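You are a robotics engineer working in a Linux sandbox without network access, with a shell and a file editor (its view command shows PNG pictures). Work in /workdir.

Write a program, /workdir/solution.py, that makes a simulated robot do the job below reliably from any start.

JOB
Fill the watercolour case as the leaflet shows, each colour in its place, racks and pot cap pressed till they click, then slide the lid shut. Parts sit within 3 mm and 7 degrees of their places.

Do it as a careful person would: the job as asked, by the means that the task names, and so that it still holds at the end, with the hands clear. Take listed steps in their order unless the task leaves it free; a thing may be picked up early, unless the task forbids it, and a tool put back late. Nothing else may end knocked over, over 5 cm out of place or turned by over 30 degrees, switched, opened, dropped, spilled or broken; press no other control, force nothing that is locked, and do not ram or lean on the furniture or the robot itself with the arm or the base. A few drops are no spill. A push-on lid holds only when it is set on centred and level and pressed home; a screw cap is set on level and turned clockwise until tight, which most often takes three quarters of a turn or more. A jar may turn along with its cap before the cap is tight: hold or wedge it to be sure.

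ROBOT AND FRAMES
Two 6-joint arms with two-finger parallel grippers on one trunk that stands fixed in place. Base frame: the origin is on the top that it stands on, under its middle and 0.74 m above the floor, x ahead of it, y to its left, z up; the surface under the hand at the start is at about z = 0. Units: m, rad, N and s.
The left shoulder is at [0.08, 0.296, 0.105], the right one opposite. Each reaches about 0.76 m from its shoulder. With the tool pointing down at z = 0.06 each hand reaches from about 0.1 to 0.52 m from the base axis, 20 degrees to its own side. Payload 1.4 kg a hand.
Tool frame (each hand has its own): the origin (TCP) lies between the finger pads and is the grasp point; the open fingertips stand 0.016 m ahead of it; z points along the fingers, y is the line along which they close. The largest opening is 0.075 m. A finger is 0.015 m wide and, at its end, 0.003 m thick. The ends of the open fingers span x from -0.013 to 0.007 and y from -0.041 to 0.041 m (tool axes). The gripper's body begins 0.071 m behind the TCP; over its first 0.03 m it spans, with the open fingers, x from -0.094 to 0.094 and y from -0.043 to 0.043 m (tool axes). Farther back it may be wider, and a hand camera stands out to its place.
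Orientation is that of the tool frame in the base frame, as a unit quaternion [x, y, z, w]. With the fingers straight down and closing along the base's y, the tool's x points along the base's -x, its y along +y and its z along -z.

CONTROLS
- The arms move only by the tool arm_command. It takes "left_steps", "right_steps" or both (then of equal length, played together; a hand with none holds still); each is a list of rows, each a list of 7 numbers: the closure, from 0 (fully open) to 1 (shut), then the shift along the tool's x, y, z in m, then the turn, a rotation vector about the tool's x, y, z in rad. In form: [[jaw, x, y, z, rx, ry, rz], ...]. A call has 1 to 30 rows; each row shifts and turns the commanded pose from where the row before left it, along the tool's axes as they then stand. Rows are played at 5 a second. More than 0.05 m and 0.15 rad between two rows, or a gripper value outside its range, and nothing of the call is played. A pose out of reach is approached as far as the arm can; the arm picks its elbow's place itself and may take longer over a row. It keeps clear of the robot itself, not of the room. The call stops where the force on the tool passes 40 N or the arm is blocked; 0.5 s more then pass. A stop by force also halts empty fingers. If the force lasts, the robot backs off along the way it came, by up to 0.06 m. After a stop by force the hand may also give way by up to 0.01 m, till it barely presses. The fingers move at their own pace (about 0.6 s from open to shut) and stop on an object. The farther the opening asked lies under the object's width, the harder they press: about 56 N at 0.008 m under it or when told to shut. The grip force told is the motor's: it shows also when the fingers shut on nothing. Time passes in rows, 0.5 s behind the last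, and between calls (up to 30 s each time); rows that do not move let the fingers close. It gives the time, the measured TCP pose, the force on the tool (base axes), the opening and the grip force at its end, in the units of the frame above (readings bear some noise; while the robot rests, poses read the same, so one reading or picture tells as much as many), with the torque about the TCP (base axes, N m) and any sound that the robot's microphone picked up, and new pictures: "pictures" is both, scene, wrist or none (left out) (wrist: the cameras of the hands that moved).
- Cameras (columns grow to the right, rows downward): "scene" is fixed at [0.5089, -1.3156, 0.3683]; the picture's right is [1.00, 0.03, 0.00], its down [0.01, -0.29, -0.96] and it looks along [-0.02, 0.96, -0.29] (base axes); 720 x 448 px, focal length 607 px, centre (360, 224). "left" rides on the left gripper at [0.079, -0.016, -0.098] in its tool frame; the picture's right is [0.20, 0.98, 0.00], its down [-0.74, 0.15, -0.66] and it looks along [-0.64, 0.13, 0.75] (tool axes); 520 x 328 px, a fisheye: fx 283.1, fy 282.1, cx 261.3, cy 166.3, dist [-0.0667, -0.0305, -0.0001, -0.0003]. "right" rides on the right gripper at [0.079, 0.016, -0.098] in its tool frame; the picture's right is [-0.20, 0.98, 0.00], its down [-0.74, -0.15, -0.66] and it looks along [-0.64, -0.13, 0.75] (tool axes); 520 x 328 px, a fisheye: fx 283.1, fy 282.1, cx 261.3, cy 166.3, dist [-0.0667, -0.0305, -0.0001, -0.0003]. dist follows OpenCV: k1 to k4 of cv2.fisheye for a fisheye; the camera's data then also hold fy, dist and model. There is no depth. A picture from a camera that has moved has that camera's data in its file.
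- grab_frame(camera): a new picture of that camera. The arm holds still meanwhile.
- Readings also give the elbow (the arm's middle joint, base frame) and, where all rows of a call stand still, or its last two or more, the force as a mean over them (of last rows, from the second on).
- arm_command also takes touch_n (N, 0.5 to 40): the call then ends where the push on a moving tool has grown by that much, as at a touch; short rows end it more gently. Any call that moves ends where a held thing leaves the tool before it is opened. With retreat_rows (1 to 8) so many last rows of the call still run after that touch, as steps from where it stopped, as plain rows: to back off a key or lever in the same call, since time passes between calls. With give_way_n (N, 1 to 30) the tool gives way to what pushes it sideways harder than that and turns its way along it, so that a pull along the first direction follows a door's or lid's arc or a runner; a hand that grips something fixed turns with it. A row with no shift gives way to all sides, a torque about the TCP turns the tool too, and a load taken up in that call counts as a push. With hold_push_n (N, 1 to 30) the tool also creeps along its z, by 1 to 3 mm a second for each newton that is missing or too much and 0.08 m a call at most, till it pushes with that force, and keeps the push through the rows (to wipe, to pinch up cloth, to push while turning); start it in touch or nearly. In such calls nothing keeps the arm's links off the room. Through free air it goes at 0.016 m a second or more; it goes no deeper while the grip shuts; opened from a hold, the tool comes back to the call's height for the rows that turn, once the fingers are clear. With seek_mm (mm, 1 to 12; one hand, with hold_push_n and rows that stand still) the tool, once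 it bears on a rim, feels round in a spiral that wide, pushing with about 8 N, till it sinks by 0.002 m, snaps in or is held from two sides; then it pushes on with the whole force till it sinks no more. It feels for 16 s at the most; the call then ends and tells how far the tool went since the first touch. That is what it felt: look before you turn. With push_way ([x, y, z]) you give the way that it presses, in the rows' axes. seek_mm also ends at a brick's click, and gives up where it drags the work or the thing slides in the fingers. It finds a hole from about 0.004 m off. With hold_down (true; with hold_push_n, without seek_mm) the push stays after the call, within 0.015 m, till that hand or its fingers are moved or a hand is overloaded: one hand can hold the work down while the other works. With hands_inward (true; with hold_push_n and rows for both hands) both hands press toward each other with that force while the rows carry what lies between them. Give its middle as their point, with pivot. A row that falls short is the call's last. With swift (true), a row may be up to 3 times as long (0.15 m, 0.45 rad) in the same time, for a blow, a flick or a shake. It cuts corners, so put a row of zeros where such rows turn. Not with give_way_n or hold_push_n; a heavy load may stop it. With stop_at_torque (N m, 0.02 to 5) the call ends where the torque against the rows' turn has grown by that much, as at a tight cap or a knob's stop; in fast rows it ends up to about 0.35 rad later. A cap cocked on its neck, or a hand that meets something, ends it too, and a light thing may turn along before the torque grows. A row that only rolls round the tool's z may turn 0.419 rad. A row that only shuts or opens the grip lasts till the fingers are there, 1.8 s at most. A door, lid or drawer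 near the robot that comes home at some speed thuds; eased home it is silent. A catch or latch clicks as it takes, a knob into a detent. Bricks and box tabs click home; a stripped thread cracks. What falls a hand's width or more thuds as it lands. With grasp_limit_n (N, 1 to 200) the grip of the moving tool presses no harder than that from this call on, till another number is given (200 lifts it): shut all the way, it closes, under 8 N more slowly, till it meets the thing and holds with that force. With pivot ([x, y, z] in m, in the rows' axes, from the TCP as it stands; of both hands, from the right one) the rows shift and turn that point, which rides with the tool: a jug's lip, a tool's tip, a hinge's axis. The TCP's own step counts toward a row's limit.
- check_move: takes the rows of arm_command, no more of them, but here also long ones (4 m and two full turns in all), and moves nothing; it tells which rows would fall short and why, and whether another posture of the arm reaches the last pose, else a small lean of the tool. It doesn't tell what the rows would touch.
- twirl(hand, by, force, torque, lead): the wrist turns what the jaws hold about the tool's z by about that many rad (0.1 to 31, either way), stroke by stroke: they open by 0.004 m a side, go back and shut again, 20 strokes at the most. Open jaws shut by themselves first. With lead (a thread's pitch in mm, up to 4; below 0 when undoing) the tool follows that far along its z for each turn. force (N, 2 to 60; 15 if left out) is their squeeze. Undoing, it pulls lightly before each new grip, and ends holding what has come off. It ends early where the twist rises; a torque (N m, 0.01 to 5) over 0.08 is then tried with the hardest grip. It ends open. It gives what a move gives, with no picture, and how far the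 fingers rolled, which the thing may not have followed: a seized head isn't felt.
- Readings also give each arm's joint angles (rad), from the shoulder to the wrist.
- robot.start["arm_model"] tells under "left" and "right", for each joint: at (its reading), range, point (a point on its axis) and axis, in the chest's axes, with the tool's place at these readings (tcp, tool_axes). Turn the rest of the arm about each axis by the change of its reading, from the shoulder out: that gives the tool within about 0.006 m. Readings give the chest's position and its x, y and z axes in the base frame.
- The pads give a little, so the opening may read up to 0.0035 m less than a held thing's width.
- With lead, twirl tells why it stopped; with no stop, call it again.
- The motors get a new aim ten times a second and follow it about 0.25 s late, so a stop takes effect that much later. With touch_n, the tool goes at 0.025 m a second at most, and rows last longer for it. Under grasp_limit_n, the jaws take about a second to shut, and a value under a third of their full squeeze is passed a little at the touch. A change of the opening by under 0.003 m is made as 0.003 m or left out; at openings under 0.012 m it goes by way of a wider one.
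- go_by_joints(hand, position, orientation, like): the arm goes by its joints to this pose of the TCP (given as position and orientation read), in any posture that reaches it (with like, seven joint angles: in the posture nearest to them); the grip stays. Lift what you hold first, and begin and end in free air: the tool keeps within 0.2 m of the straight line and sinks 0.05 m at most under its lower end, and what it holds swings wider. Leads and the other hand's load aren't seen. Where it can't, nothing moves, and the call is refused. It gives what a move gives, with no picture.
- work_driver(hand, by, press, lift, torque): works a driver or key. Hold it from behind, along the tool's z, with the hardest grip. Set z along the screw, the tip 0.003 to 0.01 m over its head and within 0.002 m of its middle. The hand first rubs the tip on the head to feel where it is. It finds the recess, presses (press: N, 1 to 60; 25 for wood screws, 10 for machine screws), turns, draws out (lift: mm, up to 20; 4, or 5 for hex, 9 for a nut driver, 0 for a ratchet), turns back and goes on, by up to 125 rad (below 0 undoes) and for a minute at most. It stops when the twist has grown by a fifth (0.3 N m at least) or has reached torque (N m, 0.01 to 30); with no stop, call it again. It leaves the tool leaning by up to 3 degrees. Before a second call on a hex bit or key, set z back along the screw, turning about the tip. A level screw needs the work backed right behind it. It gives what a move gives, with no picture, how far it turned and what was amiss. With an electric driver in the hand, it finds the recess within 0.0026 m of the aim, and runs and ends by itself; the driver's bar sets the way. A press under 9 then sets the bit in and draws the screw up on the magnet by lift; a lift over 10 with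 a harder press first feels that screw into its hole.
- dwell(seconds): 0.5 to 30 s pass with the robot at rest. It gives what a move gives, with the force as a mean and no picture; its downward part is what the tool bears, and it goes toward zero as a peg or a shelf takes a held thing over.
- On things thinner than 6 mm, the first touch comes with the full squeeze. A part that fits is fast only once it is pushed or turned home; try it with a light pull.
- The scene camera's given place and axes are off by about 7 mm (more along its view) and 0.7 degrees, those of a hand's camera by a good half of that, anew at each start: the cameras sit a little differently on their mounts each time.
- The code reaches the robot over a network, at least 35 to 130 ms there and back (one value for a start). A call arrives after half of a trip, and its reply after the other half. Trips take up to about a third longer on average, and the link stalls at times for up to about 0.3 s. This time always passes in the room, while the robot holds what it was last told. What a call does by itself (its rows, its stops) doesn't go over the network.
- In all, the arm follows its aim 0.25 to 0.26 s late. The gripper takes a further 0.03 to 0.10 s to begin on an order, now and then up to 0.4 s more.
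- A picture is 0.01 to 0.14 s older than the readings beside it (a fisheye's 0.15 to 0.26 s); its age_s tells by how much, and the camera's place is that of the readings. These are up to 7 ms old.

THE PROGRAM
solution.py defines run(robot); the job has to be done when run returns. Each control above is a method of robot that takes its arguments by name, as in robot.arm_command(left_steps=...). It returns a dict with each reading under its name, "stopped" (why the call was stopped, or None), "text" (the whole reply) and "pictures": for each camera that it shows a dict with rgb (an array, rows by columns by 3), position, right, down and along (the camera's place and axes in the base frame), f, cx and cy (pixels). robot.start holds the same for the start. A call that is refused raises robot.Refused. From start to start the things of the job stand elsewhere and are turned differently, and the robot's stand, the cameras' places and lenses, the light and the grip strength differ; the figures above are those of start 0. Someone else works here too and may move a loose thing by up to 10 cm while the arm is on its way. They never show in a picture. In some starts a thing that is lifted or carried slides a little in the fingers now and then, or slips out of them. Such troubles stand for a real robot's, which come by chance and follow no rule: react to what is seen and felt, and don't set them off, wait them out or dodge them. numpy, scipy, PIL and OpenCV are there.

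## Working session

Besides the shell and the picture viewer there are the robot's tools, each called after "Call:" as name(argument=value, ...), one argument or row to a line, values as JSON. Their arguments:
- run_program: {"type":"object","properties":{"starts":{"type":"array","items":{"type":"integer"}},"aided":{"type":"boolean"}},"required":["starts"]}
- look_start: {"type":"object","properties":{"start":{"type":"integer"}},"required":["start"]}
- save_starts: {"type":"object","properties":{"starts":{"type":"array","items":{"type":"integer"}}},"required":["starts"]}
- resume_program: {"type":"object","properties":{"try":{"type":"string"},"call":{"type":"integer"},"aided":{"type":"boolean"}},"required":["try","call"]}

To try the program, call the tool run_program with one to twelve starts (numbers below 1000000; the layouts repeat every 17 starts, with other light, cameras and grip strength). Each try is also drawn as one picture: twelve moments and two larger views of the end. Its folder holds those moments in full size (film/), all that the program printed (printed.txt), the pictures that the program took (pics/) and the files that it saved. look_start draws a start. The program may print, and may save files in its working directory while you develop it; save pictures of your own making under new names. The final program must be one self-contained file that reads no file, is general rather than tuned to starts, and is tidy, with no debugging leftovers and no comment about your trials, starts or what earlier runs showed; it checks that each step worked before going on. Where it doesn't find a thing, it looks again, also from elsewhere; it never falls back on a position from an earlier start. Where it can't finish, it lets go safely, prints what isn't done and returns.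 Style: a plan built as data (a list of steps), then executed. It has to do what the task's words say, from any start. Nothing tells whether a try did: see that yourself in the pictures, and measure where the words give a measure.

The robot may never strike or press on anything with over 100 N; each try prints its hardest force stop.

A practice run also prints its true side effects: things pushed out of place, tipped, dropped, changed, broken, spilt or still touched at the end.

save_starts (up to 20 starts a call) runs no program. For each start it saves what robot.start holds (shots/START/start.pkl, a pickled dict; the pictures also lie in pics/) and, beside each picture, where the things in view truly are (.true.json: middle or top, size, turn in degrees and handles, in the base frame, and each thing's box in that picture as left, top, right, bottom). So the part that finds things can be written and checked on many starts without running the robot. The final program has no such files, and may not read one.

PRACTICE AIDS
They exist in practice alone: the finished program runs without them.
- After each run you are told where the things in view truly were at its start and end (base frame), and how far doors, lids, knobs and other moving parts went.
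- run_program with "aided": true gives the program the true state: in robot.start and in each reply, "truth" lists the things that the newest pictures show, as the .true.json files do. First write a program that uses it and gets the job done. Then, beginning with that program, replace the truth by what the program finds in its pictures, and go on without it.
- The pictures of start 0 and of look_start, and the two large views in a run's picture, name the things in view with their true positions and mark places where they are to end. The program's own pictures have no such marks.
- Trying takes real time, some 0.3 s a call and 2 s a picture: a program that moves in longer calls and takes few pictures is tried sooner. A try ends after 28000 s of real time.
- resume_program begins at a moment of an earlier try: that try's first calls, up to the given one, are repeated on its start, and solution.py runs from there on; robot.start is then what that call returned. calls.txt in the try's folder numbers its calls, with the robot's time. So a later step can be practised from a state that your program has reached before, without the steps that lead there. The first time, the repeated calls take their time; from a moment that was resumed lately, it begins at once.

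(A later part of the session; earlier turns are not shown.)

```bash
cd /workdir && sed -i 's/^import re/import re,os,time/' t122.py && python3 t122.py
```

```text
062_start51 | true 160 old +3.5 new -0.3 (0.73 0.84) | true 4 old -1.4 new -1.7 (0.69 0.85) 1.8s
062_start52 | true 166 old -0.5 new -1.0 (0.74 0.85) | true 4 old -2.3 new -1.5 (0.68 0.85) 1.7s
062_start53 | true 131 old +0.6 new -0.7 (0.69 0.85) | true 3 old -0.9 new -1.1 (0.72 0.78) 1.7s
062_start63 | true 103 old +0.9 new -1.4 (0.69 0.85) | true 4 old -2.6 new -2.3 (0.70 0.84) 1.6s
062_start64 | true 103 old +0.3 new -1.0 (0.71 0.83) | true 3 old +1.3 new +1.0 (0.68 0.77) 1.6s
063_start68 | true 146 old +1.1 new +0.2 (0.70 0.85) | true 4 old -2.9 new -1.8 (0.66 0.84) 1.7s
063_start70 | true 111 old +0.9 new -0.1 (0.67 0.84) | true 3 old +0.1 new -0.2 (0.73 0.80) 1.6s
063_start71 | true 85 old +0.5 new -1.2 (0.70 0.83) | true 4 old -1.7 new -1.7 (0.73 0.82) 1.6s
063_start73 | true 102 old +1.4 new -1.1 (0.62 0.82) | true 3 old +0.6 new -0.6 (0.70 0.78) 1.7s
063_start80 | true 170 old -0.1 new +0.1 (0.69 0.83) | true 4 old -0.3 new -1.1 (0.68 0.77) 1.7s
064_start101 | true 207 old -82.5 new -0.4 (0.76 0.83) | true 84 old -87.2 new -170.8 (0.36 0.89) 1.8s
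064_start69 | true 212 old -50.0 new -1.2 (0.76 0.89) | true 55 old -46.4 new -2.0 (0.66 0.85) | true 40 old -44.5 new -1.6 (0.65 0.84) 1.7s
064_start84 | true 130 old +0.6 new -1.9 (0.68 0.84) | true 4 old -0.4 new -1.2 (0.71 0.83) 1.7s
064_start85 | true 82 old -0.1 new -1.9 (0.65 0.87) | true 4 old -2.0 new -2.3 (0.67 0.82) 1.6s
064_start86 | true 197 old -22.4 new -0.0 (0.75 0.85) | true 25 old -22.6 new -1.1 (0.73 0.86) 1.7s
064_start95 | true 89 old -0.3 new -2.6 (0.66 0.89) | true 4 old -6.2 new -2.9 (0.73 0.87) 1.8s
064_start97 | true 137 old +0.4 new -1.8 (0.72 0.88) | true 4 old +0.1 new -0.9 (0.72 0.83) 1.7s
```

```bash
cd /workdir && K=none python3 t122.py | sed 's/ old [^ ]* new//g' | cut -c1-150
```

```text
062_start51 | true 160 -0.1 (0.70 0.84) | true 4 -2.6 (0.66 0.85) 1.7s
062_start52 | true 166 -1.3 (0.69 0.85) | true 4 -2.6 (0.68 0.85) 1.8s
062_start53 | true 131 +6.1 (0.52 0.85) | true 3 -1.4 (0.69 0.78) 1.7s
062_start63 | true 103 -1.1 (0.64 0.85) | true 4 -3.2 (0.69 0.84) 1.6s
062_start64 | true 103 -0.4 (0.70 0.83) | true 3 +0.9 (0.65 0.77) 1.6s
063_start68 | true 146 +0.5 (0.64 0.85) | true 4 -1.8 (0.62 0.84) 1.6s
063_start70 | true 111 +7.3 (0.54 0.84) | true 3 +0.1 (0.71 0.80) 1.6s
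063_start71 | true 85 -0.8 (0.67 0.83) | true 4 -2.3 (0.70 0.82) 1.6s
063_start73 | true 102 -0.4 (0.57 0.82) | true 3 -1.1 (0.68 0.78) 1.8s
063_start80 | true 170 +0.6 (0.61 0.83) | true 4 -2.2 (0.66 0.77) 1.7s
064_start101 | true 207 +0.0 (0.75 0.83) | true 84 -178.1 (0.47 0.89) 1.7s
064_start69 | true 212 -0.2 (0.76 0.89) | true 55 +2.2 (0.55 0.85) | true 40 +2.8 (0.53 0.84) 1.7s
064_start84 | true 130 -1.3 (0.64 0.84) | true 4 -1.5 (0.66 0.83) 1.7s
064_start85 | true 82 -1.6 (0.57 0.87) | true 4 -2.4 (0.62 0.82) 1.6s
064_start86 | true 197 -0.1 (0.72 0.85) | true 25 -0.8 (0.71 0.86) 1.6s
064_start95 | true 89 -2.3 (0.58 0.89) | true 4 -3.2 (0.70 0.87) 1.6s
064_start97 | true 137 -1.3 (0.67 0.88) | true 4 -2.0 (0.70 0.83) 1.8s
```

```bash
cd /workdir && n=$(grep -n "STEP pot cap" runs/064_start69/notes.txt | head -1 | cut -d: -f1); sed -n "$n,\$p" runs/064_start69/notes.txt | grep -v "relocate\|find_box\|EXC\|settle\|^[0-9]* case 0" | sed 's/np.float64//g' | cut -c1-170 | head -70
```

```text
175 STEP pot cap s18 279s
175 == pot cap right False cost 0.9 r 0.57 tilt 30>30 w 43 c 0.0
178 spot cap None ['0.60'] [-1.4 0.5 0.3 | 0.3 0.4 -0.6] tilt 1
180 feel: seen 0.7 felt [1.2 1.2] [ 0.5 -3.1 10.1] step 14 depth 8
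181 spot cap None ['0.44'] [-0.4 1.0 -0.5 | 0.3 0.4 -0.4] tilt 1
181 miss [-1.5 -2.   1.3]
182 gap 42.2 16.4 [-2.3 -2.2  2.7]
186 held ['0.59', '0.59', '0.59'] 45 [0.7 0.2 0.5 | 0.0 1.9 -0.0] gap 42.2
188 put [0.6 0.9 0.8 | -0.0 -0.1 0.3]
192 spot cap None ['0.65'] [0.3 -3.7 0.8 | 0.2 0.2 -0.0] tilt 0
192 == pot cap right True cost 0.3 r 0.39 tilt 0>0 w 43 c 0.0
195 spot cap None ['0.76'] [0.3 3.9 3.0 | -0.1 0.0 0.1] tilt 0
197 feel: seen 3.8 felt [2.7 2.7] [-0.3 -1.9  8. ] step 14 depth 8
198 spot cap None ['0.60'] [-1.2 1.3 -0.0 | -0.1 0.1 0.1] tilt 0
198 miss [ 0.1 -0.7  1.9]
200 gap 42.2 15.6 [ 0.1 -0.9 -2.1]
204 held ['0.59', '0.59', '0.56'] 45 [1.7 0.6 0.8 | -0.1 0.5 0.0] gap 41.4
204 sweeps [-1.4  4.1]
205 down [-0.2 -0.1 1.0 | -0.4 0.1 -0.1] 
207 open 
213 SITS cap [0.5, 0.49] [ 0.7 -4.6 -1.2] 
216 SITS cap [0.5, 0.49, 0.43] [ 0.6 -4.8 -1.5] 
220 SITS cap [0.51, 0.5, 0.42, 0.45] [ 0.8 -5.4 -3.3] 
220 TROUBLE pot cap the pot cap is not to be seen in its seat t0 337s
257 search 8 views; found [('cap', (0.79))] 18
257 STEP pot cap None
263 SITS cap [0.55, 0.53] [ 0.9 -4.4 -0.4] 
266 SITS cap [0.55, 0.53, 0.54] [ 1.1 -4.5 -0.9] 
269 SITS cap [0.55, 0.53, 0.53, 0.44] [ 1.3 -4.4 -0.5] 
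269 == pot cap right True cost 0.2 r 0.37 tilt 13>8 w 43 c 0.0
272 spot cap None ['0.75', '0.63'] [-1.3 1.0 -0.7 | -0.5 -0.4 -0.2] tilt 17
274 feel: seen -0.7 felt [-5.1 -0.3] [ 2.1 -2.1 10. ] step 14 depth 8
275 spot cap None ['0.56'] [-2.2 1.5 -0.2 | 0.8 1.2 0.7] tilt 18
275 miss [-3.9 -4.7 12.2]
277 gap 41.8 16.5 [-2.  -0.4 -0.5]
281 held ['0.36', '0.52', '0.50'] 44 [0.4 0.9 0.5 | 1.7 -8.1 0.0] gap 41.8
281 sweeps [2.  2.8]
282 down [0.8 -1.4 -2.4 | -0.0 -0.3 -0.2] 
284 open 
290 SITS cap [0.3, 0.12] [1.5 0.6 6.3] 
293 SITS cap [0.3, 0.12, 0.24] [1.6 0.9 5.8] 
296 SITS cap [0.3, 0.12, 0.24, 0.2] [ 2.7 -0.1  3. ] 
296 TROUBLE pot cap the pot cap is not to be seen in its seat t1 424s
404 search 31 views; found [('lid', (0.91)), ('rack', (0.91)), ('rack', (0.91)), ('brush', (0.77)), ('cap', (0.35)), ('green', (0.87)), ('orange', (0.84)), ('red', (0.81)
418   again [('lid', (0.89)), ('rack', (0.92)), ('rack', (0.91)), ('brush', (0.77)), ('green', (0.87)), ('orange', (0.84)), ('red', (0.81)), ('purple', (0.81)), ('teal', 
418 STEP pot cap None
531 search 33 views; found [('lid', (0.92)), ('rack', (0.92)), ('rack', (0.91)), ('brush', (0.77)), ('green', (0.87)), ('purple', (0.81)), ('red', (0.81)), ('orange', (0.
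543   again [('lid', (0.92)), ('rack', (0.93)), ('rack', (0.91)), ('brush', (0.77)), ('green', (0.86)), ('purple', (0.81)), ('red', (0.81)), ('orange', (0.8)), ('teal', (
543 TROUBLE pot cap the pot cap was not found t2 777s
565 search 7 views; found [('rack', (0.95)), ('rack', (0.91)), ('blue', (0.88)), ('green', (0.86)), ('orange', (0.86))] 17
565 STEP pot cap None
681 search 34 views; found [('lid', (0.9)), ('rack', (0.94)), ('rack', (0.93)), ('brush', (0.77)), ('green', (0.85)), ('red', (0.83)), ('orange', (0.8)), ('purple', (0.79
681 TROUBLE pot cap the pot cap was not found t3 920s
721 search 9 views; found [('cap', (0.41))] 18
721   again [('lid', (0.9)), ('rack', (0.94)), ('rack', (0.93)), ('brush', (0.77)), ('green', (0.85)), ('red', (0.83)), ('orange', (0.8)), ('purple', (0.79)), ('yellow', 
721 STEP pot cap None
827 search 30 views; found [('lid', (0.92)), ('rack', (0.94)), ('rack', (0.93)), ('brush', (0.8)), ('green', (0.87)), ('red', (0.85)), ('orange', (0.82)), ('purple', (0.7
833   again [('lid', (0.92)), ('rack', (0.94)), ('rack', (0.94)), ('brush', (0.8)), ('green', (0.87)), ('red', (0.85)), ('orange', (0.82)), ('purple', (0.79)), ('yellow',
833 TROUBLE pot cap the pot cap was not found t4 1107s
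948 search 33 views; found [('lid', (0.89)), ('rack', (0.92)), ('rack', (0.9)), ('brush', (0.77)), ('green', (0.88)), ('orange', (0.83)), ('red', (0.83)), ('yellow', (0.8
954   again [('lid', (0.89)), ('rack', (0.92)), ('rack', (0.9)), ('brush', (0.77)), ('green', (0.88)), ('red', (0.85)), ('orange', (0.83)), ('yellow', (0.8)), ('teal', (0
954 STEP pot cap None
1067 search 33 views; found [('lid', (0.89)), ('rack', (0.9)), ('rack', (0.9)), ('brush', (0.78)), ('cap', (0.38)), ('green', (0.87)), ('orange', (0.83)), ('red', (0.81))
1073   again [('lid', (0.88)), ('rack', (0.9)), ('rack', (0.9)), ('brush', (0.78)), ('green', (0.87)), ('orange', (0.83)), ('red', (0.81)), ('purple', (0.79)), ('black', 
1073 TROUBLE pot cap the pot cap was not found t5 1404s
1099 search 8 views; found [('lid', (0.92)), ('brush', (0.78))] 17
1099 STEP pot cap None
1207 search 32 views; found [('lid', (0.93)), ('rack', (0.89)), ('rack', (0.88)), ('brush', (0.78)), ('green', (0.85)), ('orange', (0.85)), ('purple', (0.82)), ('red', (0
1213   again [('lid', (0.93)), ('rack', (0.89)), ('rack', (0.89)), ('brush', (0.78)), ('green', (0.85)), ('orange', (0.85)), ('purple', (0.82)), ('red', (0.81)), ('teal',
1213 TROUBLE pot cap the pot cap was not found t6 1550s
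```

```bash
cd /workdir && cat > e5.py <<'E'
from ed import *
cut('l_worker','    def shut(self, step):','''            path = shift(-np.linspace''','''    def spot_lid(self, lid):
        """By a picture, the lid's pose in the case, which it may have pushed along."""
        room = self.room
        view = self.look_round(self.busy, lid.middle, []) or room.look(self.busy)

        def filled_case(eye, up):
            return np.vstack([case_wire(eye)] + [part.seated_wire(eye) for part in room.parts if part.kind in (WELL_KIND, CAP_KIND)])

        case, found = (fit(view, wire, sweep(view, wire, T, (0.14, 0.012), 4, 0.1), CASE_DOUBT, (6, 4, 2.5))
                       for T, wire in ((room.case.T, filled_case), (lid.T, lid_wire)))
        seen = inv(case.T) @ found.T
        note("LID", between(LID_SHUT, seen), truth("lid"), "%.2f %.2f" % (case.score, found.score))
        if min(case.score, found.score) < 0.48 or abs(seen[1, 3]) > 0.005 or seen[0, 3] < LID_SHUT[0, 3] - 0.007:
            raise Trouble("the lid is not to be seen in its grooves")
        lid.seat = shift(seen[0, 3] - LID_SHUT[0, 3]) @ LID_SHUT @ rot_z(np.round(yaw_of(seen) / np.pi) * np.pi)
        room.put_case(case.T)

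    def shut(self, step):
        """Slide the lid along its grooves till a picture shows it home."""
        room = self.room
        lid = next(part for part in room.parts if part.kind is LID_KIND)
        for attempt in range(5):
            self.spot_lid(lid)
            short = lid.seat[0, 3] - LID_SHUT[0, 3]
            if short < 0.0005 * attempt:
                return lid
''')
sub('l_worker','''            end = inv(room.case.T) @ self.slide(lid, room.case.T @ path, 1.5)
            lid.seat[0, 3] = max(end[0, 3], LID_SHUT[0, 3])
''','''            lid.T = self.slide(lid, room.case.T @ path, 1.5)
''')
sub('f_parts','''    def covers(self, other''','''    def seated_wire(self, eye):
        """Its upper edges in the case's frame, as far as an eye sees them over the walls."""
        wire = self.kind.upper_wire(apply(inv(self.seat), eye))
        wire = np.c_[apply(self.seat, wire[:, :3]), wire[:, 3:6] @ self.seat[:3, :3].T, wire[:, 6]]
        return wire[~behind(wire[:, :3], eye, CASE_WALLS[:4])]

    def covers(self, other''')
sub('k_handler','''fit(view, wire, T, (0.003, 0.003, 0.003, 0.01, 0.01, 0.02), (6, 4, 2.5))''','''fit(view, wire, T, CASE_DOUBT, (6, 4, 2.5))''')
sub('k_handler','''NO_FORCE = ''','''CASE_DOUBT = (0.003, 0.003, 0.003, 0.01, 0.01, 0.02)
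NO_FORCE = ''')
E
python3 e5.py; sed -i 's/print(list(V));//' vw.py; python3 vw.py 064_start69 204 210 213 216 272 275 281 287 290 293 296 -s 1.6 -z 100 -c 4; sed -n '/^def cap_wire/,/^def /p;/^def pot_wire/,/^def /p;/^def cup_wire/,/^def /p;/^CAP/p' src/b_vision.py
```

```text
def pot_wire(eye, up=UP):
    return cylinder_wire(*POT, eye, ANY)


def cap_wire(eye, up=UP):
def cap_wire(eye, up=UP):
    return cylinder_wire(*CAP, eye, PAINTED, PAINTED)


BRUSH_RADIUS, BRUSH_BUTT, BRUSH_NECK, BRUSH_FERRULE, BRUSH_TIP = 4.0, -78, 41, 64.5, 79


def brush_wire(eye, up=UP):
```

View /workdir/pics/a.png

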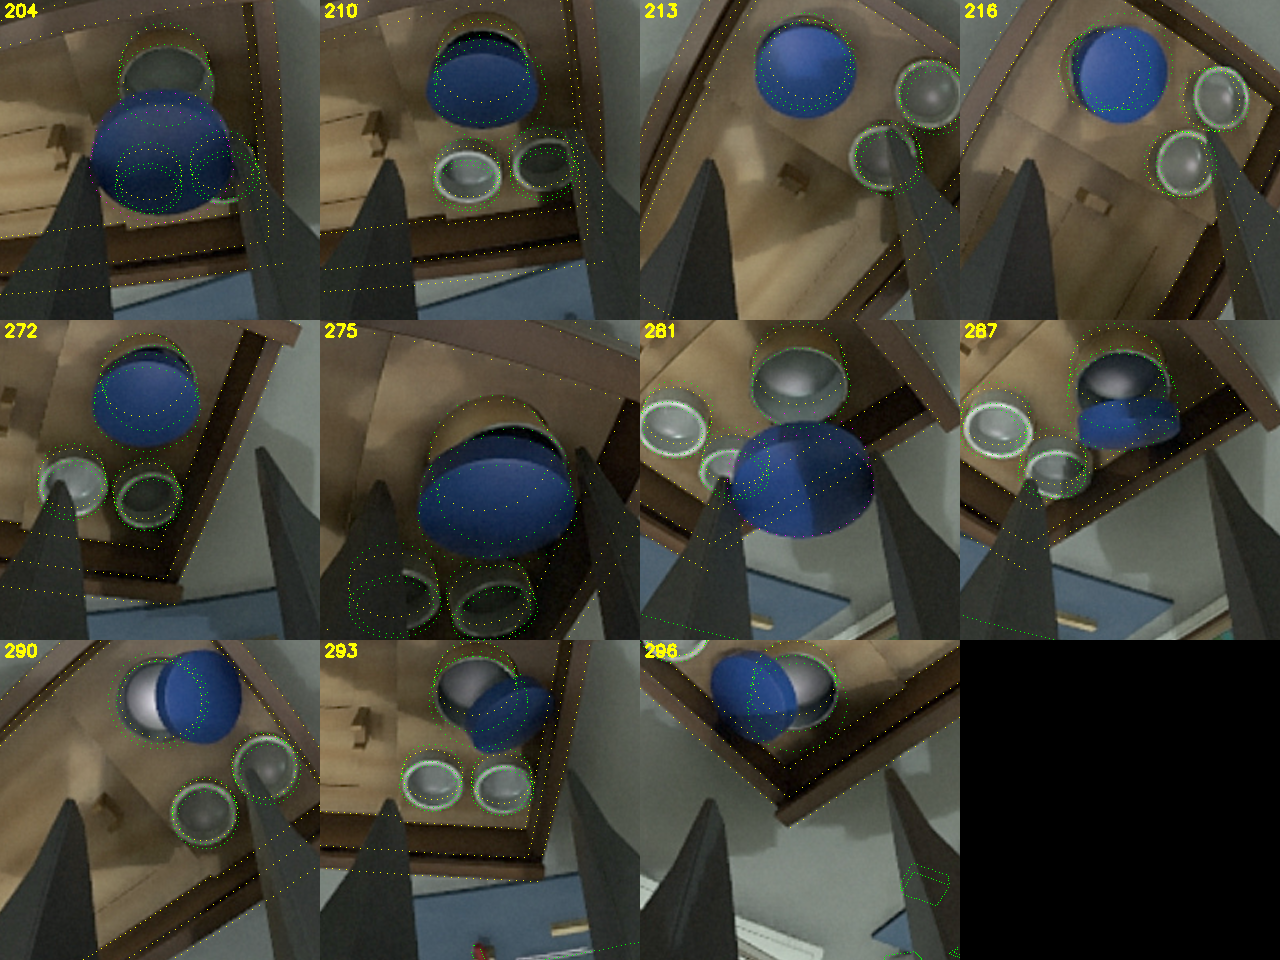

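```bash
cd /workdir && python3 - <<'E'
import re,glob
for kind in ('cap','pot','well'):
    ok=0;bad=[]
    for f in sorted(glob.glob('runs/06[2-4]*/notes.txt')):
        L=open(f).read().split('\n')
        for i,l in enumerate(L):
            if ' sweeps ' in l:
                S=[]
                for m in L[i+1:i+40]:
                    if ' SITS ' in m: S.append(m)
                    if ' STEP ' in m or 'TROUBLE' in m: break
                if S and ' SITS '+kind in S[0]:
                    if 'TROUBLE' in m: bad.append((f[5:16],S[-1][:80]))
                    else: ok+=1
    print(kind,ok,len(bad)); [print('  ',b) for b in bad]
E
n=$(grep -n "STEP pot cap" runs/064_start78/notes.txt | head -1 | cut -d: -f1); sed -n "$n,\$p" runs/064_start78/notes.txt | grep -v "relocate\|find_box\|EXC\|settle\|^[0-9]* case 0\| press \| open \| miss " | sed 's/np.float64//g' | cut -c1-150 | head -75
```

```text
cap 19 11
   ('064_start69', '220 SITS cap [0.51, 0.5, 0.42, 0.45] [ 0.8 -5.4 -3.3] ')
   ('064_start69', '296 SITS cap [0.3, 0.12, 0.24, 0.2] [ 2.7 -0.1  3. ] ')
   ('064_start78', '525 SITS cap [0.41, 0.47, 0.49, 0.46] [ 2.4 -0.6  4.9] ')
   ('064_start78', '666 SITS cap [0.45, 0.43, 0.5, 0.41] [-0.4 -2.6  4.2] ')
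   ('064_start78', '816 SITS cap [0.37, 0.44, 0.55, 0.41] [-1.3 -2.8  1.9] ')
   ('064_start78', '878 SITS cap [0.43, 0.43, 0.4, 0.44] [-0.6 -3.2  4.8] ')
   ('064_start78', '944 SITS cap [0.42, 0.41, 0.43, 0.43] [ 0.3 -2.8  5.5] ')
   ('064_start78', '1090 SITS cap [0.4, 0.42, 0.53, 0.44] [ 0.2 -2.6  2.2] ')
   ('064_start78', '1155 SITS cap [0.4, 0.47, 0.53, 0.39] [ 0.4 -2.3  0.1] ')
   ('064_start78', '1218 SITS cap [0.39, 0.42, 0.39, 0.4] [-0.2 -2.6  3.3] ')
   ('064_start78', '1357 SITS cap [0.39, 0.43, 0.4, 0.43] [ 0.2 -3.2  4. ] ')
pot 21 0
well 44 2
   ('062_start67', '699 SITS well [0.49, 0.83, 0.53, 0.52] [-1.3 -1.1  3. ] T(0.1 0.0 3.1 y12 t13)')
   ('062_start67', '816 SITS well [0.28, 0.32, 0.22, 0.28] [-1.5  1.1 -3.8] T(2.1 0.5 8.1 y26 t51)')
184 STEP pot cap s18 287s
184 == drag cap gain 2.5 [ 0.  0. 10.] [-67.9  67.9   0. ] tilt 50
187 spot cap None ['0.48', '0.68'] [3.2 3.7 3.5 | 3.4 13.4 0.7] tilt 12
189 touch [-0.5 -2.2 0.6 | -0.1 0.0 -0.3] [-6.5  4.3  3.5]
190 drawn [-71.3  71.6  -0. ] [-3.7 1.4 -7.3 | 0.7 1.3 -0.3] [ 4.3 -2.7  1.6]
193 spot cap None ['0.11', '0.10'] [18.6 16.1 6.4 | -0.0 -0.0 0.0] tilt 0
193 TROUBLE pot cap the cap is not where it was t0 299s
221 search 9 views; found [('brush', (0.73)), ('cap', (0.65))] 18
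233   again [('lid', (0.89)), ('rack', (0.85)), ('rack', (0.83)), ('teal', (0.79)), ('red', (0.79)), ('purple', (0.75)), ('green', (0.73)), ('blue', (
233 STEP pot cap None
233 == drag cap gain 2.5 [-0. -0. 10.] [-83.1  48.    0. ] tilt 50
236 spot cap None ['0.67'] [-0.4 -1.4 0.1 | -1.3 -3.0 -1.0] tilt 9
238 touch [1.4 0.4 -1.8 | -0.2 -0.7 -0.0] [-0.3  0.6  4.5]
239 drawn [-91.7  47.6  -0. ] [-6.7 0.0 -8.5 | 0.7 1.2 -0.9] [ 3.5 -1.9  1.8]
242 spot cap None ['0.09'] [-17.3 2.4 -0.6 | -0.0 -0.0 0.0] tilt 0
242 TROUBLE pot cap the cap is not where it was t1 353s
352 search 32 views; found [('lid', (0.87)), ('rack', (0.86)), ('rack', (0.84)), ('brush', (0.76)), ('cap', (0.71)), ('red', (0.8)), ('green', (0.76))
358   again [('lid', (0.87)), ('rack', (0.86)), ('rack', (0.86)), ('brush', (0.76)), ('cap', (0.71)), ('red', (0.8)), ('green', (0.76)), ('teal', (0.7
358 STEP pot cap None
358 == drag cap gain 2.4 [-5.7  5.7 10. ] [-67.9  67.9   0. ] tilt 40
362 spot cap None ['0.65'] [2.0 -1.0 2.5 | -1.7 -0.8 0.4] tilt 10
364 touch [2.8 -0.6 -2.4 | -0.3 -0.8 0.2] [-1.9  1.3  4.9]
365 drawn [-75.2  66.1  -0. ] [-4.1 -2.4 -9.3 | 0.3 1.1 -0.7] [ 5.  -2.9  1.7]
368 spot cap None ['0.10'] [-14.6 -8.2 -5.4 | 0.0 0.0 -0.0] tilt 0
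368 TROUBLE pot cap the cap is not where it was t2 509s
393 search 8 views; found [('brush', (0.75)), ('cap', (0.54))] 18
405   again [('lid', (0.87)), ('rack', (0.86)), ('rack', (0.86)), ('red', (0.8)), ('green', (0.76)), ('teal', (0.75)), ('brown', (0.73)), ('purple', (
405 STEP pot cap None
405 == pot cap right False cost 1.1 r 0.63 tilt 39>38 w 43 c 0.0
408 spot cap None ['0.46'] [5.5 -7.2 -4.9 | 0.1 0.5 -0.3] tilt 1
410 feel: seen -3.4 felt [1.8 1.8] [ 1.8 -0.9  5.8] step 14 depth 8
411 spot cap None ['0.54'] [0.9 0.4 -1.9 | 0.4 0.8 -0.4] tilt 0
419 gap 42.2 19.1 [-0.6  0.4 -3.1]
423 held ['0.41', '0.40', '0.41'] 43 [-3.8 -0.2 -0.5 | 0.4 1.2 -0.3] gap 42.2
425 put [-0.0 1.3 1.0 | 0.1 -0.2 -0.1]
429 spot cap None ['0.43'] [-1.0 1.3 -0.5 | 0.4 0.2 0.0] tilt 0
429 == pot cap right True cost 0.6 r 0.29 tilt 0>0 w 43 c 0.0
432 spot cap None ['0.73'] [-0.8 4.7 5.8 | -0.3 -0.0 0.1] tilt 0
434 feel: seen 5.4 felt [3.1 3.1] [0.4 0.1 7.7] step 14 depth 8
435 spot cap None ['0.52'] [-0.2 -0.2 0.0 | 0.3 0.0 -0.1] tilt 0
438 gap 43.2 19.2 [-1.7  0.  -0.3]
442 held ['0.52', '0.55', '0.36'] 46 [-0.4 -0.3 -0.1 | -0.3 -0.3 -0.0] gap 43.2
442 sweeps [-1.7  3.6]
443 down [-2.3 0.5 1.3 | 0.3 0.4 -0.2] 
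451 SITS cap [0.39, 0.42] [ 1.4 -1.   1.7] 
451 STEP click the pot cap s19 599s
462 PRESSED 
462 TROUBLE click the pot cap there was no click t3 611s
499 search 8 views; found [('cap', (0.79)), ('black', (0.65))] 18
499 STEP pot cap None
499 == pot cap right True cost 0.0 r 0.33 tilt 2>0 w 43 c 0.0
502 spot cap None ['0.74'] [-2.7 -2.0 0.0 | 0.2 0.1 0.3] tilt 2
504 spot cap None ['0.63'] [-0.7 -0.1 -1.4 | -0.0 0.4 0.2] tilt 2
506 gap 42.9 18.4 [ 1.2  0.7 -1.2]
510 held ['0.52', '0.51', '0.42'] 47 [-0.4 0.5 0.3 | -0.7 0.4 0.0] gap 42.9
510 sweeps [-1.5  1.5]
511 down [-1.3 0.3 2.6 | 0.2 0.0 -0.3] 
519 SITS cap [0.41, 0.46] [ 3.1 -0.1  3.2] 
522 SITS cap [0.41, 0.46, 0.49] [ 2.6 -0.7  4.9] 
525 SITS cap [0.41, 0.47, 0.49, 0.46] [ 2.4 -0.6  4.9] 
525 TROUBLE pot cap the pot cap is not to be seen in its seat t4 677s
562 search 8 views; found [('cap', (0.75)), ('black', (0.73))] 18
562 STEP pot cap None
562 == pot cap right True cost 0.0 r 0.34 tilt 8>0 w 43 c 0.0
565 spot cap None ['0.71', '0.73'] [-3.8 2.1 -0.9 | -3.0 0.6 -0.9] tilt 5
567 spot cap None ['0.65'] [-0.9 -0.1 -0.5 | -3.8 1.9 -0.9] tilt 1
569 gap 41.9 18.1 [ 0.1 -0.4 -1. ]
573 held ['0.50', '0.50', '0.36'] 46 [-0.4 0.2 0.3 | -0.0 0.4 0.0] gap 41.9
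573 sweeps [-1.5  2.4]
574 down [-2.3 0.5 1.9 | 0.2 0.0 -0.4] 
582 SITS cap [0.4, 0.43] [2.4 0.4 2.9] 
585 SITS cap [0.43, 0.41, 0.4] [ 2.6 -1.  -0.9] 
588 SITS cap [0.42, 0.39, 0.41, 0.48] [ 1.  -1.6  2.7] 
588 STEP click the pot cap s19 751s
599 PRESSED 
```

```bash
cd /workdir && python3 vw.py 064_start78 187 193 236 242 362 368 408 432 442 448 451 502 510 516 519 522 -s 1.6 -z 100 -c 4
```

```text
(no output)
```

View /workdir/pics/a.png

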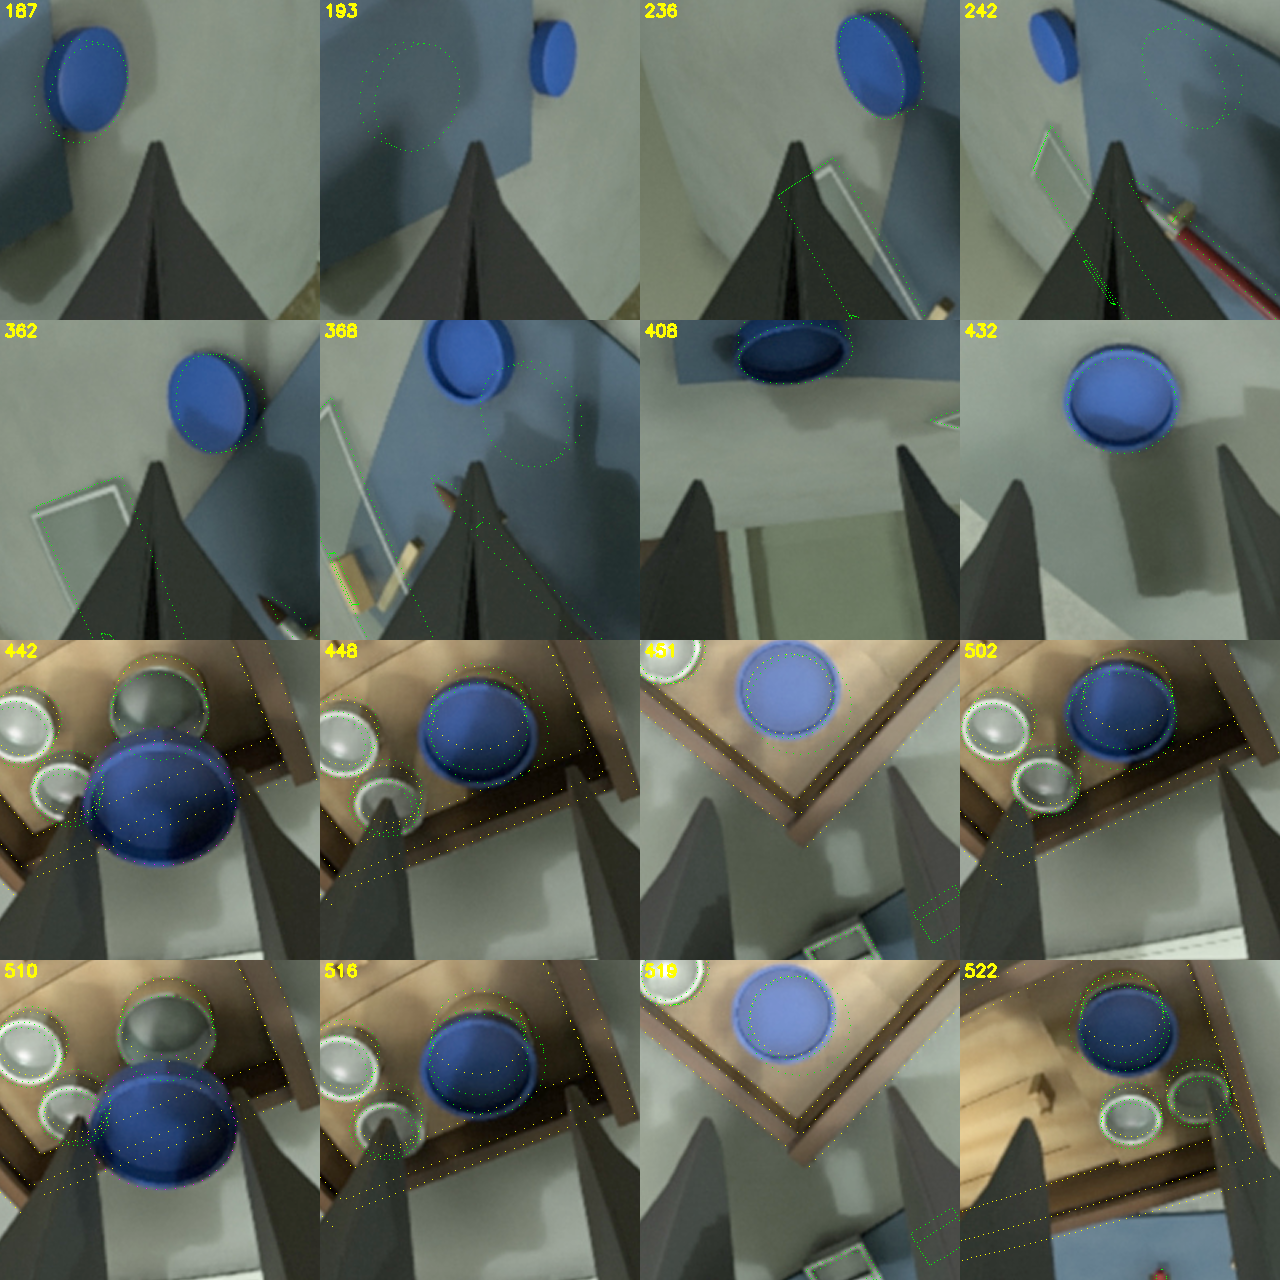

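```bash
cd /workdir && for r in 84 95 101; do echo "--- $r"; W=150 ./tr.sh 064_start$r 5 "\(well\|pot\|brush\)" | grep -v "creep\|  again\| search "; done
```

```text
--- 84
111 open T(-0.6 -0.3 0.1 y-52 t0)
117 SITS well [0.94, 0.88] [-0.1  0.5 -0.7] T(-0.6 -0.3 0.1 y-50 t0)
117 == outer well right False cost 4.8 r 0.75 tilt 57>0 w 2 c 3.0
120 spot well None ['0.27'] [10.1 5.8 -3.7 | 1.7 3.7 0.7] tilt 19
120 TROUBLE outer well the well is not where it was t0 200s
151 == outer well right False cost 4.1 r 0.54 tilt 29>0 w 2 c 3.0
154 spot well None ['0.31', '0.35'] [0.9 -2.6 8.2 | -1.2 7.1 5.8] tilt 16
154 TROUBLE outer well the well is not where it was t1 240s
--
302 spot well None ['0.38'] [-1.9 2.2 -0.8 | -2.2 8.9 8.2] tilt 28
302 miss [-1.  -1.4 -5.2]
306 miss [ 0.4  0.6 -3. ]
310 miss [-2.2  1.6 -3.2]
313 gap 36.4 16.1 [ 0.3  0.8 -1.2]
313 TROUBLE outer well the well was not gripped t2 469s
--
473 open T(1.6 -0.6 3.6 y-79 t13)
479 SITS pot [0.67, 0.64] [ 0.4 -0.  -2.1] T(0.2 -0.7 -0.4 y-80 t0)
479 == pot cap right False cost 2.0 r 0.66 tilt 45>45 w 43 c 0.0
482 spot cap None ['0.10'] [-1.2 9.9 -1.3 | 0.0 -0.0 -0.0] tilt 0
482 TROUBLE pot cap the cap is not where it was t3 700s
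--
525 == pot cap right True cost 0.7 r 0.52 tilt 15>15 w 43 c 0.0
528 spot cap None ['0.49', '0.19', '0.05'] [0.6 -1.6 -3.1 | 0.4 0.0 0.1] tilt 5
530 feel: seen 1.6 felt [2.2 5. ] [ 2.3 -2.4  9.7] step 14 depth 8
531 spot cap None ['0.00'] [1.1 -0.4 -0.1 | -0.1 0.1 -0.1] tilt 5
531 TROUBLE pot cap the cap is not where it was t4 748s
--- 95
174 open T(-0.4 -0.3 -0.4 y-30 t0)
180 SITS pot [0.79, 0.7] [ 0.1  0.2 -1.2] T(-0.4 -0.3 -0.4 y-30 t0)
180 == drag cap gain 2.5 [ 0. -0. 10.] [-83.1  48.    0. ] tilt 50
184 spot cap None ['0.12', '0.11'] [8.5 -8.5 -0.2 | -0.1 -0.0 -0.1] tilt 3
184 TROUBLE pot cap the cap is not where it was t0 293s
--- 101
127 pinch gap 0.0 T(56.0 -471.2 9.0 y6 t0) T(63.4 -30.4 21.0 y39 t0)
128 TROUBLE outer well the well did not come along t0 205s
--
261 open T(0.1 -0.3 0.1 y-24 t0)
267 SITS well [0.92, 0.92] [-0.3 -0.4 -0.5] T(-0.0 1.1 0.1 y-24 t0)
267 == pot right True cost 0.3 r 0.54 tilt 23>23 w 38 c 0.0
270 spot pot None ['0.25', '0.23'] [10.3 -9.1 -3.3 | 0.0 0.0 0.0] tilt 0
270 TROUBLE pot the pot is not where it was t1 403s
--
347 == pot cap right True cost 0.6 r 0.51 tilt 19>15 w 43 c 0.0
350 spot cap None ['0.52', '0.56'] [-2.6 6.1 2.7 | 4.4 -10.1 -3.5] tilt 9
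350 replan gap -4.1 [-2.6 6.1 0.1 | 4.4 -10.1 -3.5]
350 == pot cap right True cost 0.4 r 0.50 tilt 23>15 w 43 c 0.0
353 spot cap None ['0.27', '0.22'] [-1.6 -8.0 -0.8 | 0.5 0.2 0.5] tilt 9
353 TROUBLE pot cap the cap is not where it was t2 510s
--
451 miss [-1.7  1.4 -3.2]
454 miss [-1.4  1.4 -3.1]
456 miss [-1.5  1.7 -3.2]
459 miss [-1.4  2.  -3.1]
461 miss [-1.3  0.8 -3.4]
464 TROUBLE brush the hand did not get to the brush t3 683s
--
496 miss [-0.8  2.7 -6.4]
498 miss [-0.8  2.4 -6.2]
500 miss [-0.7  1.2 -6.1]
502 miss [-0.9  1.1 -6.4]
504 miss [-1.1  2.2 -6.1]
506 TROUBLE brush the hand did not get to the brush t4 773s
```

```bash
cd /workdir && python3 t112.py 064_start84:120 064_start84:154 064_start84:302 064_start84:482 064_start84:528 064_start84:531 064_start95:184 064_start101:353 >/dev/null; for r in 84 101; do grep -n "STEP outer well" -A14 runs/064_start$r/notes.txt | head -20 | cut -c1-150; done; W=150 ./nn.sh 064_start101 440 452;  W=150 ./nn.sh 064_start101 488 497
```

```text
36:117 STEP outer well s16 189s
37-117 == outer well right False cost 4.8 r 0.75 tilt 57>0 w 2 c 3.0
38-120 spot well None ['0.27'] [10.1 5.8 -3.7 | 1.7 3.7 0.7] tilt 19
39-120 EXC 
40-120 TROUBLE outer well the well is not where it was t0 200s
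41-145 search 8 views; found [('brush', np.float64(0.78)), ('cap', np.float64(0.68)), ('well', np.float64(0.59)), ('pot', np.float64(0.68))] 18
42-151   again [('lid', np.float64(0.9)), ('rack', np.float64(0.9)), ('rack', np.float64(0.87)), ('black', np.float64(0.81)), ('orange', np.float64(0.
43:151 STEP outer well None
44-151 == outer well right False cost 4.1 r 0.54 tilt 29>0 w 2 c 3.0
45-154 spot well None ['0.31', '0.35'] [0.9 -2.6 8.2 | -1.2 7.1 5.8] tilt 16
46-154 EXC 
47-154 TROUBLE outer well the well is not where it was t1 240s
48-256 find_box case 0.94
49-256 relocate 0.97 n 80 [-9.5 -11.9 -3.5 | 0.2 0.5 1.0]
50-256 relocate 0.95 n 124 [-2.6 -1.4 -2.0 | -0.1 0.0 -0.9]
51-256 relocate 0.87 n 117 [-1.7 -2.9 -5.3 | -0.4 -0.0 0.0]
52-256 relocate 0.94 n 81 [3.4 2.6 -2.6 | -0.3 0.2 -0.2]
53-256 relocate 0.76 n 570 [-1.2 1.4 -0.6 | -0.3 0.5 -0.1]
54-256 relocate 0.69 n 474 [-0.7 0.4 -1.6 | -0.3 0.8 0.0]
55-256 relocate 0.80 n 215 [1.6 0.1 -0.1 | -0.5 0.3 0.0]
29:105 STEP outer well s16 168s
30-105 == outer well right False cost 5.1 r 0.75 tilt 57>0 w 2 c 3.0
31-109 spot well None ['0.82', '0.46'] [-3.9 -2.1 3.3 | -0.9 0.9 0.9] tilt 15
32-111 feel: seen -2.5 felt [5. 5.] [-0.7  0.2  2.5] step 14 depth 8
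33-113 spot well None ['0.77', '0.30'] [1.3 -2.1 2.1 | 0.4 0.9 0.2] tilt 16
34-115 settle [ 1.5  0.3 -1.2] [-3000.0 13000.0 3000.0 | 114.6 -343.8 -229.2] [-1900.0 1700.0 400.0 | 74.5 -57.3 -57.3]
35-116 settle [ 0.3  0.6 -0.7] [-1000.0 4000.0 -5000.0 | 114.6 -229.2 -229.2] [-1900.0 1800.0 -900.0 | 74.5 -68.8 -51.6]
36-118 creep 0.0 1.5 [-0.7 -1.5  4.7] gap 22.0 T(55.7 -466.3 12.0 y8 t13) T(63.4 -30.4 21.0 y39 t0)
37-119 creep 0.0 0.8 [-0.7 -0.8  4.9] gap 22.0 T(56.4 -467.0 12.0 y8 t12) T(63.4 -30.4 21.0 y39 t0)
38-120 creep -3.0 -0.7 [-0.7  0.7  4.1] gap 16.0 T(56.0 -471.2 9.0 y6 t0) T(63.4 -30.4 21.0 y39 t0)
39-121 creep -3.0 -2.3 [-1.2  2.3  6. ] gap 16.0 T(56.0 -471.2 9.0 y6 t0) T(63.4 -30.4 21.0 y39 t0)
40-122 creep 2.8 -1.3 [-0.7  1.3  4.9] gap 16.0 T(56.0 -471.2 9.0 y6 t0) T(63.4 -30.4 21.0 y39 t0)
41-123 creep 2.8 2.4 [ 0.4 -2.4  3.3] gap 16.0 T(56.0 -471.2 9.0 y6 t0) T(63.4 -30.4 21.0 y39 t0)
42-124 creep 7.2 3.8 [ 1.3 -3.8  2.9] gap 11.8 T(56.0 -471.2 9.0 y6 t0) T(63.4 -30.4 21.0 y39 t0)
43-125 creep 7.2 5.2 [ 1.6 -5.2  2.3] gap 11.8 T(56.0 -471.2 9.0 y6 t0) T(63.4 -30.4 21.0 y39 t0)
--
49:156 STEP outer well None
50-156 case goal 0.5 [-167.1 -497.7 0.0 | 0.0 0.0 87.4]
51-156 == slide case right 42
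52-159 case 0.80 n 328 [-1.1 0.3 -0.1 | -0.4 0.6 -0.5]
440 put [-0.7 -0.2 -1.9 | -0.0 0.1 0.1]
444 spot brush None ['0.74', '0.77', '0.74'] [-4.1 -6.1 -0.9 | 4.4 -2.2 -1.7] tilt 25
444 == brush right True cost 1.3 r 0.30 tilt 37>30 w 9 c 0.0
448 spot brush None ['0.69', '0.74', '0.74'] [3.4 4.4 -6.8 | -1.5 11.4 1.9] tilt 0
450 feel: seen -7.3 felt [0.6 0.6] [-1.7 -1.2 14.1] step 14 depth 8
451 miss [-1.7  1.4 -3.2]
490 spot brush None ['0.78', '0.81'] [3.4 4.0 -4.9 | -7.0 -17.8 0.2] tilt 19
490 replan gap -2.4 [3.4 4.0 0.0 | -7.0 -17.8 0.2]
490 == brush right True cost 2.9 r 0.30 tilt 31>30 w 9 c 0.0
493 spot brush None ['0.79', '0.79'] [1.1 -0.2 -5.3 | 0.1 -0.0 -0.1] tilt 4
495 feel: seen -8.9 felt [0. 0.] [-3.4 -5.1 18.6] step 14 depth 8
496 miss [-0.8  2.7 -6.4]
```

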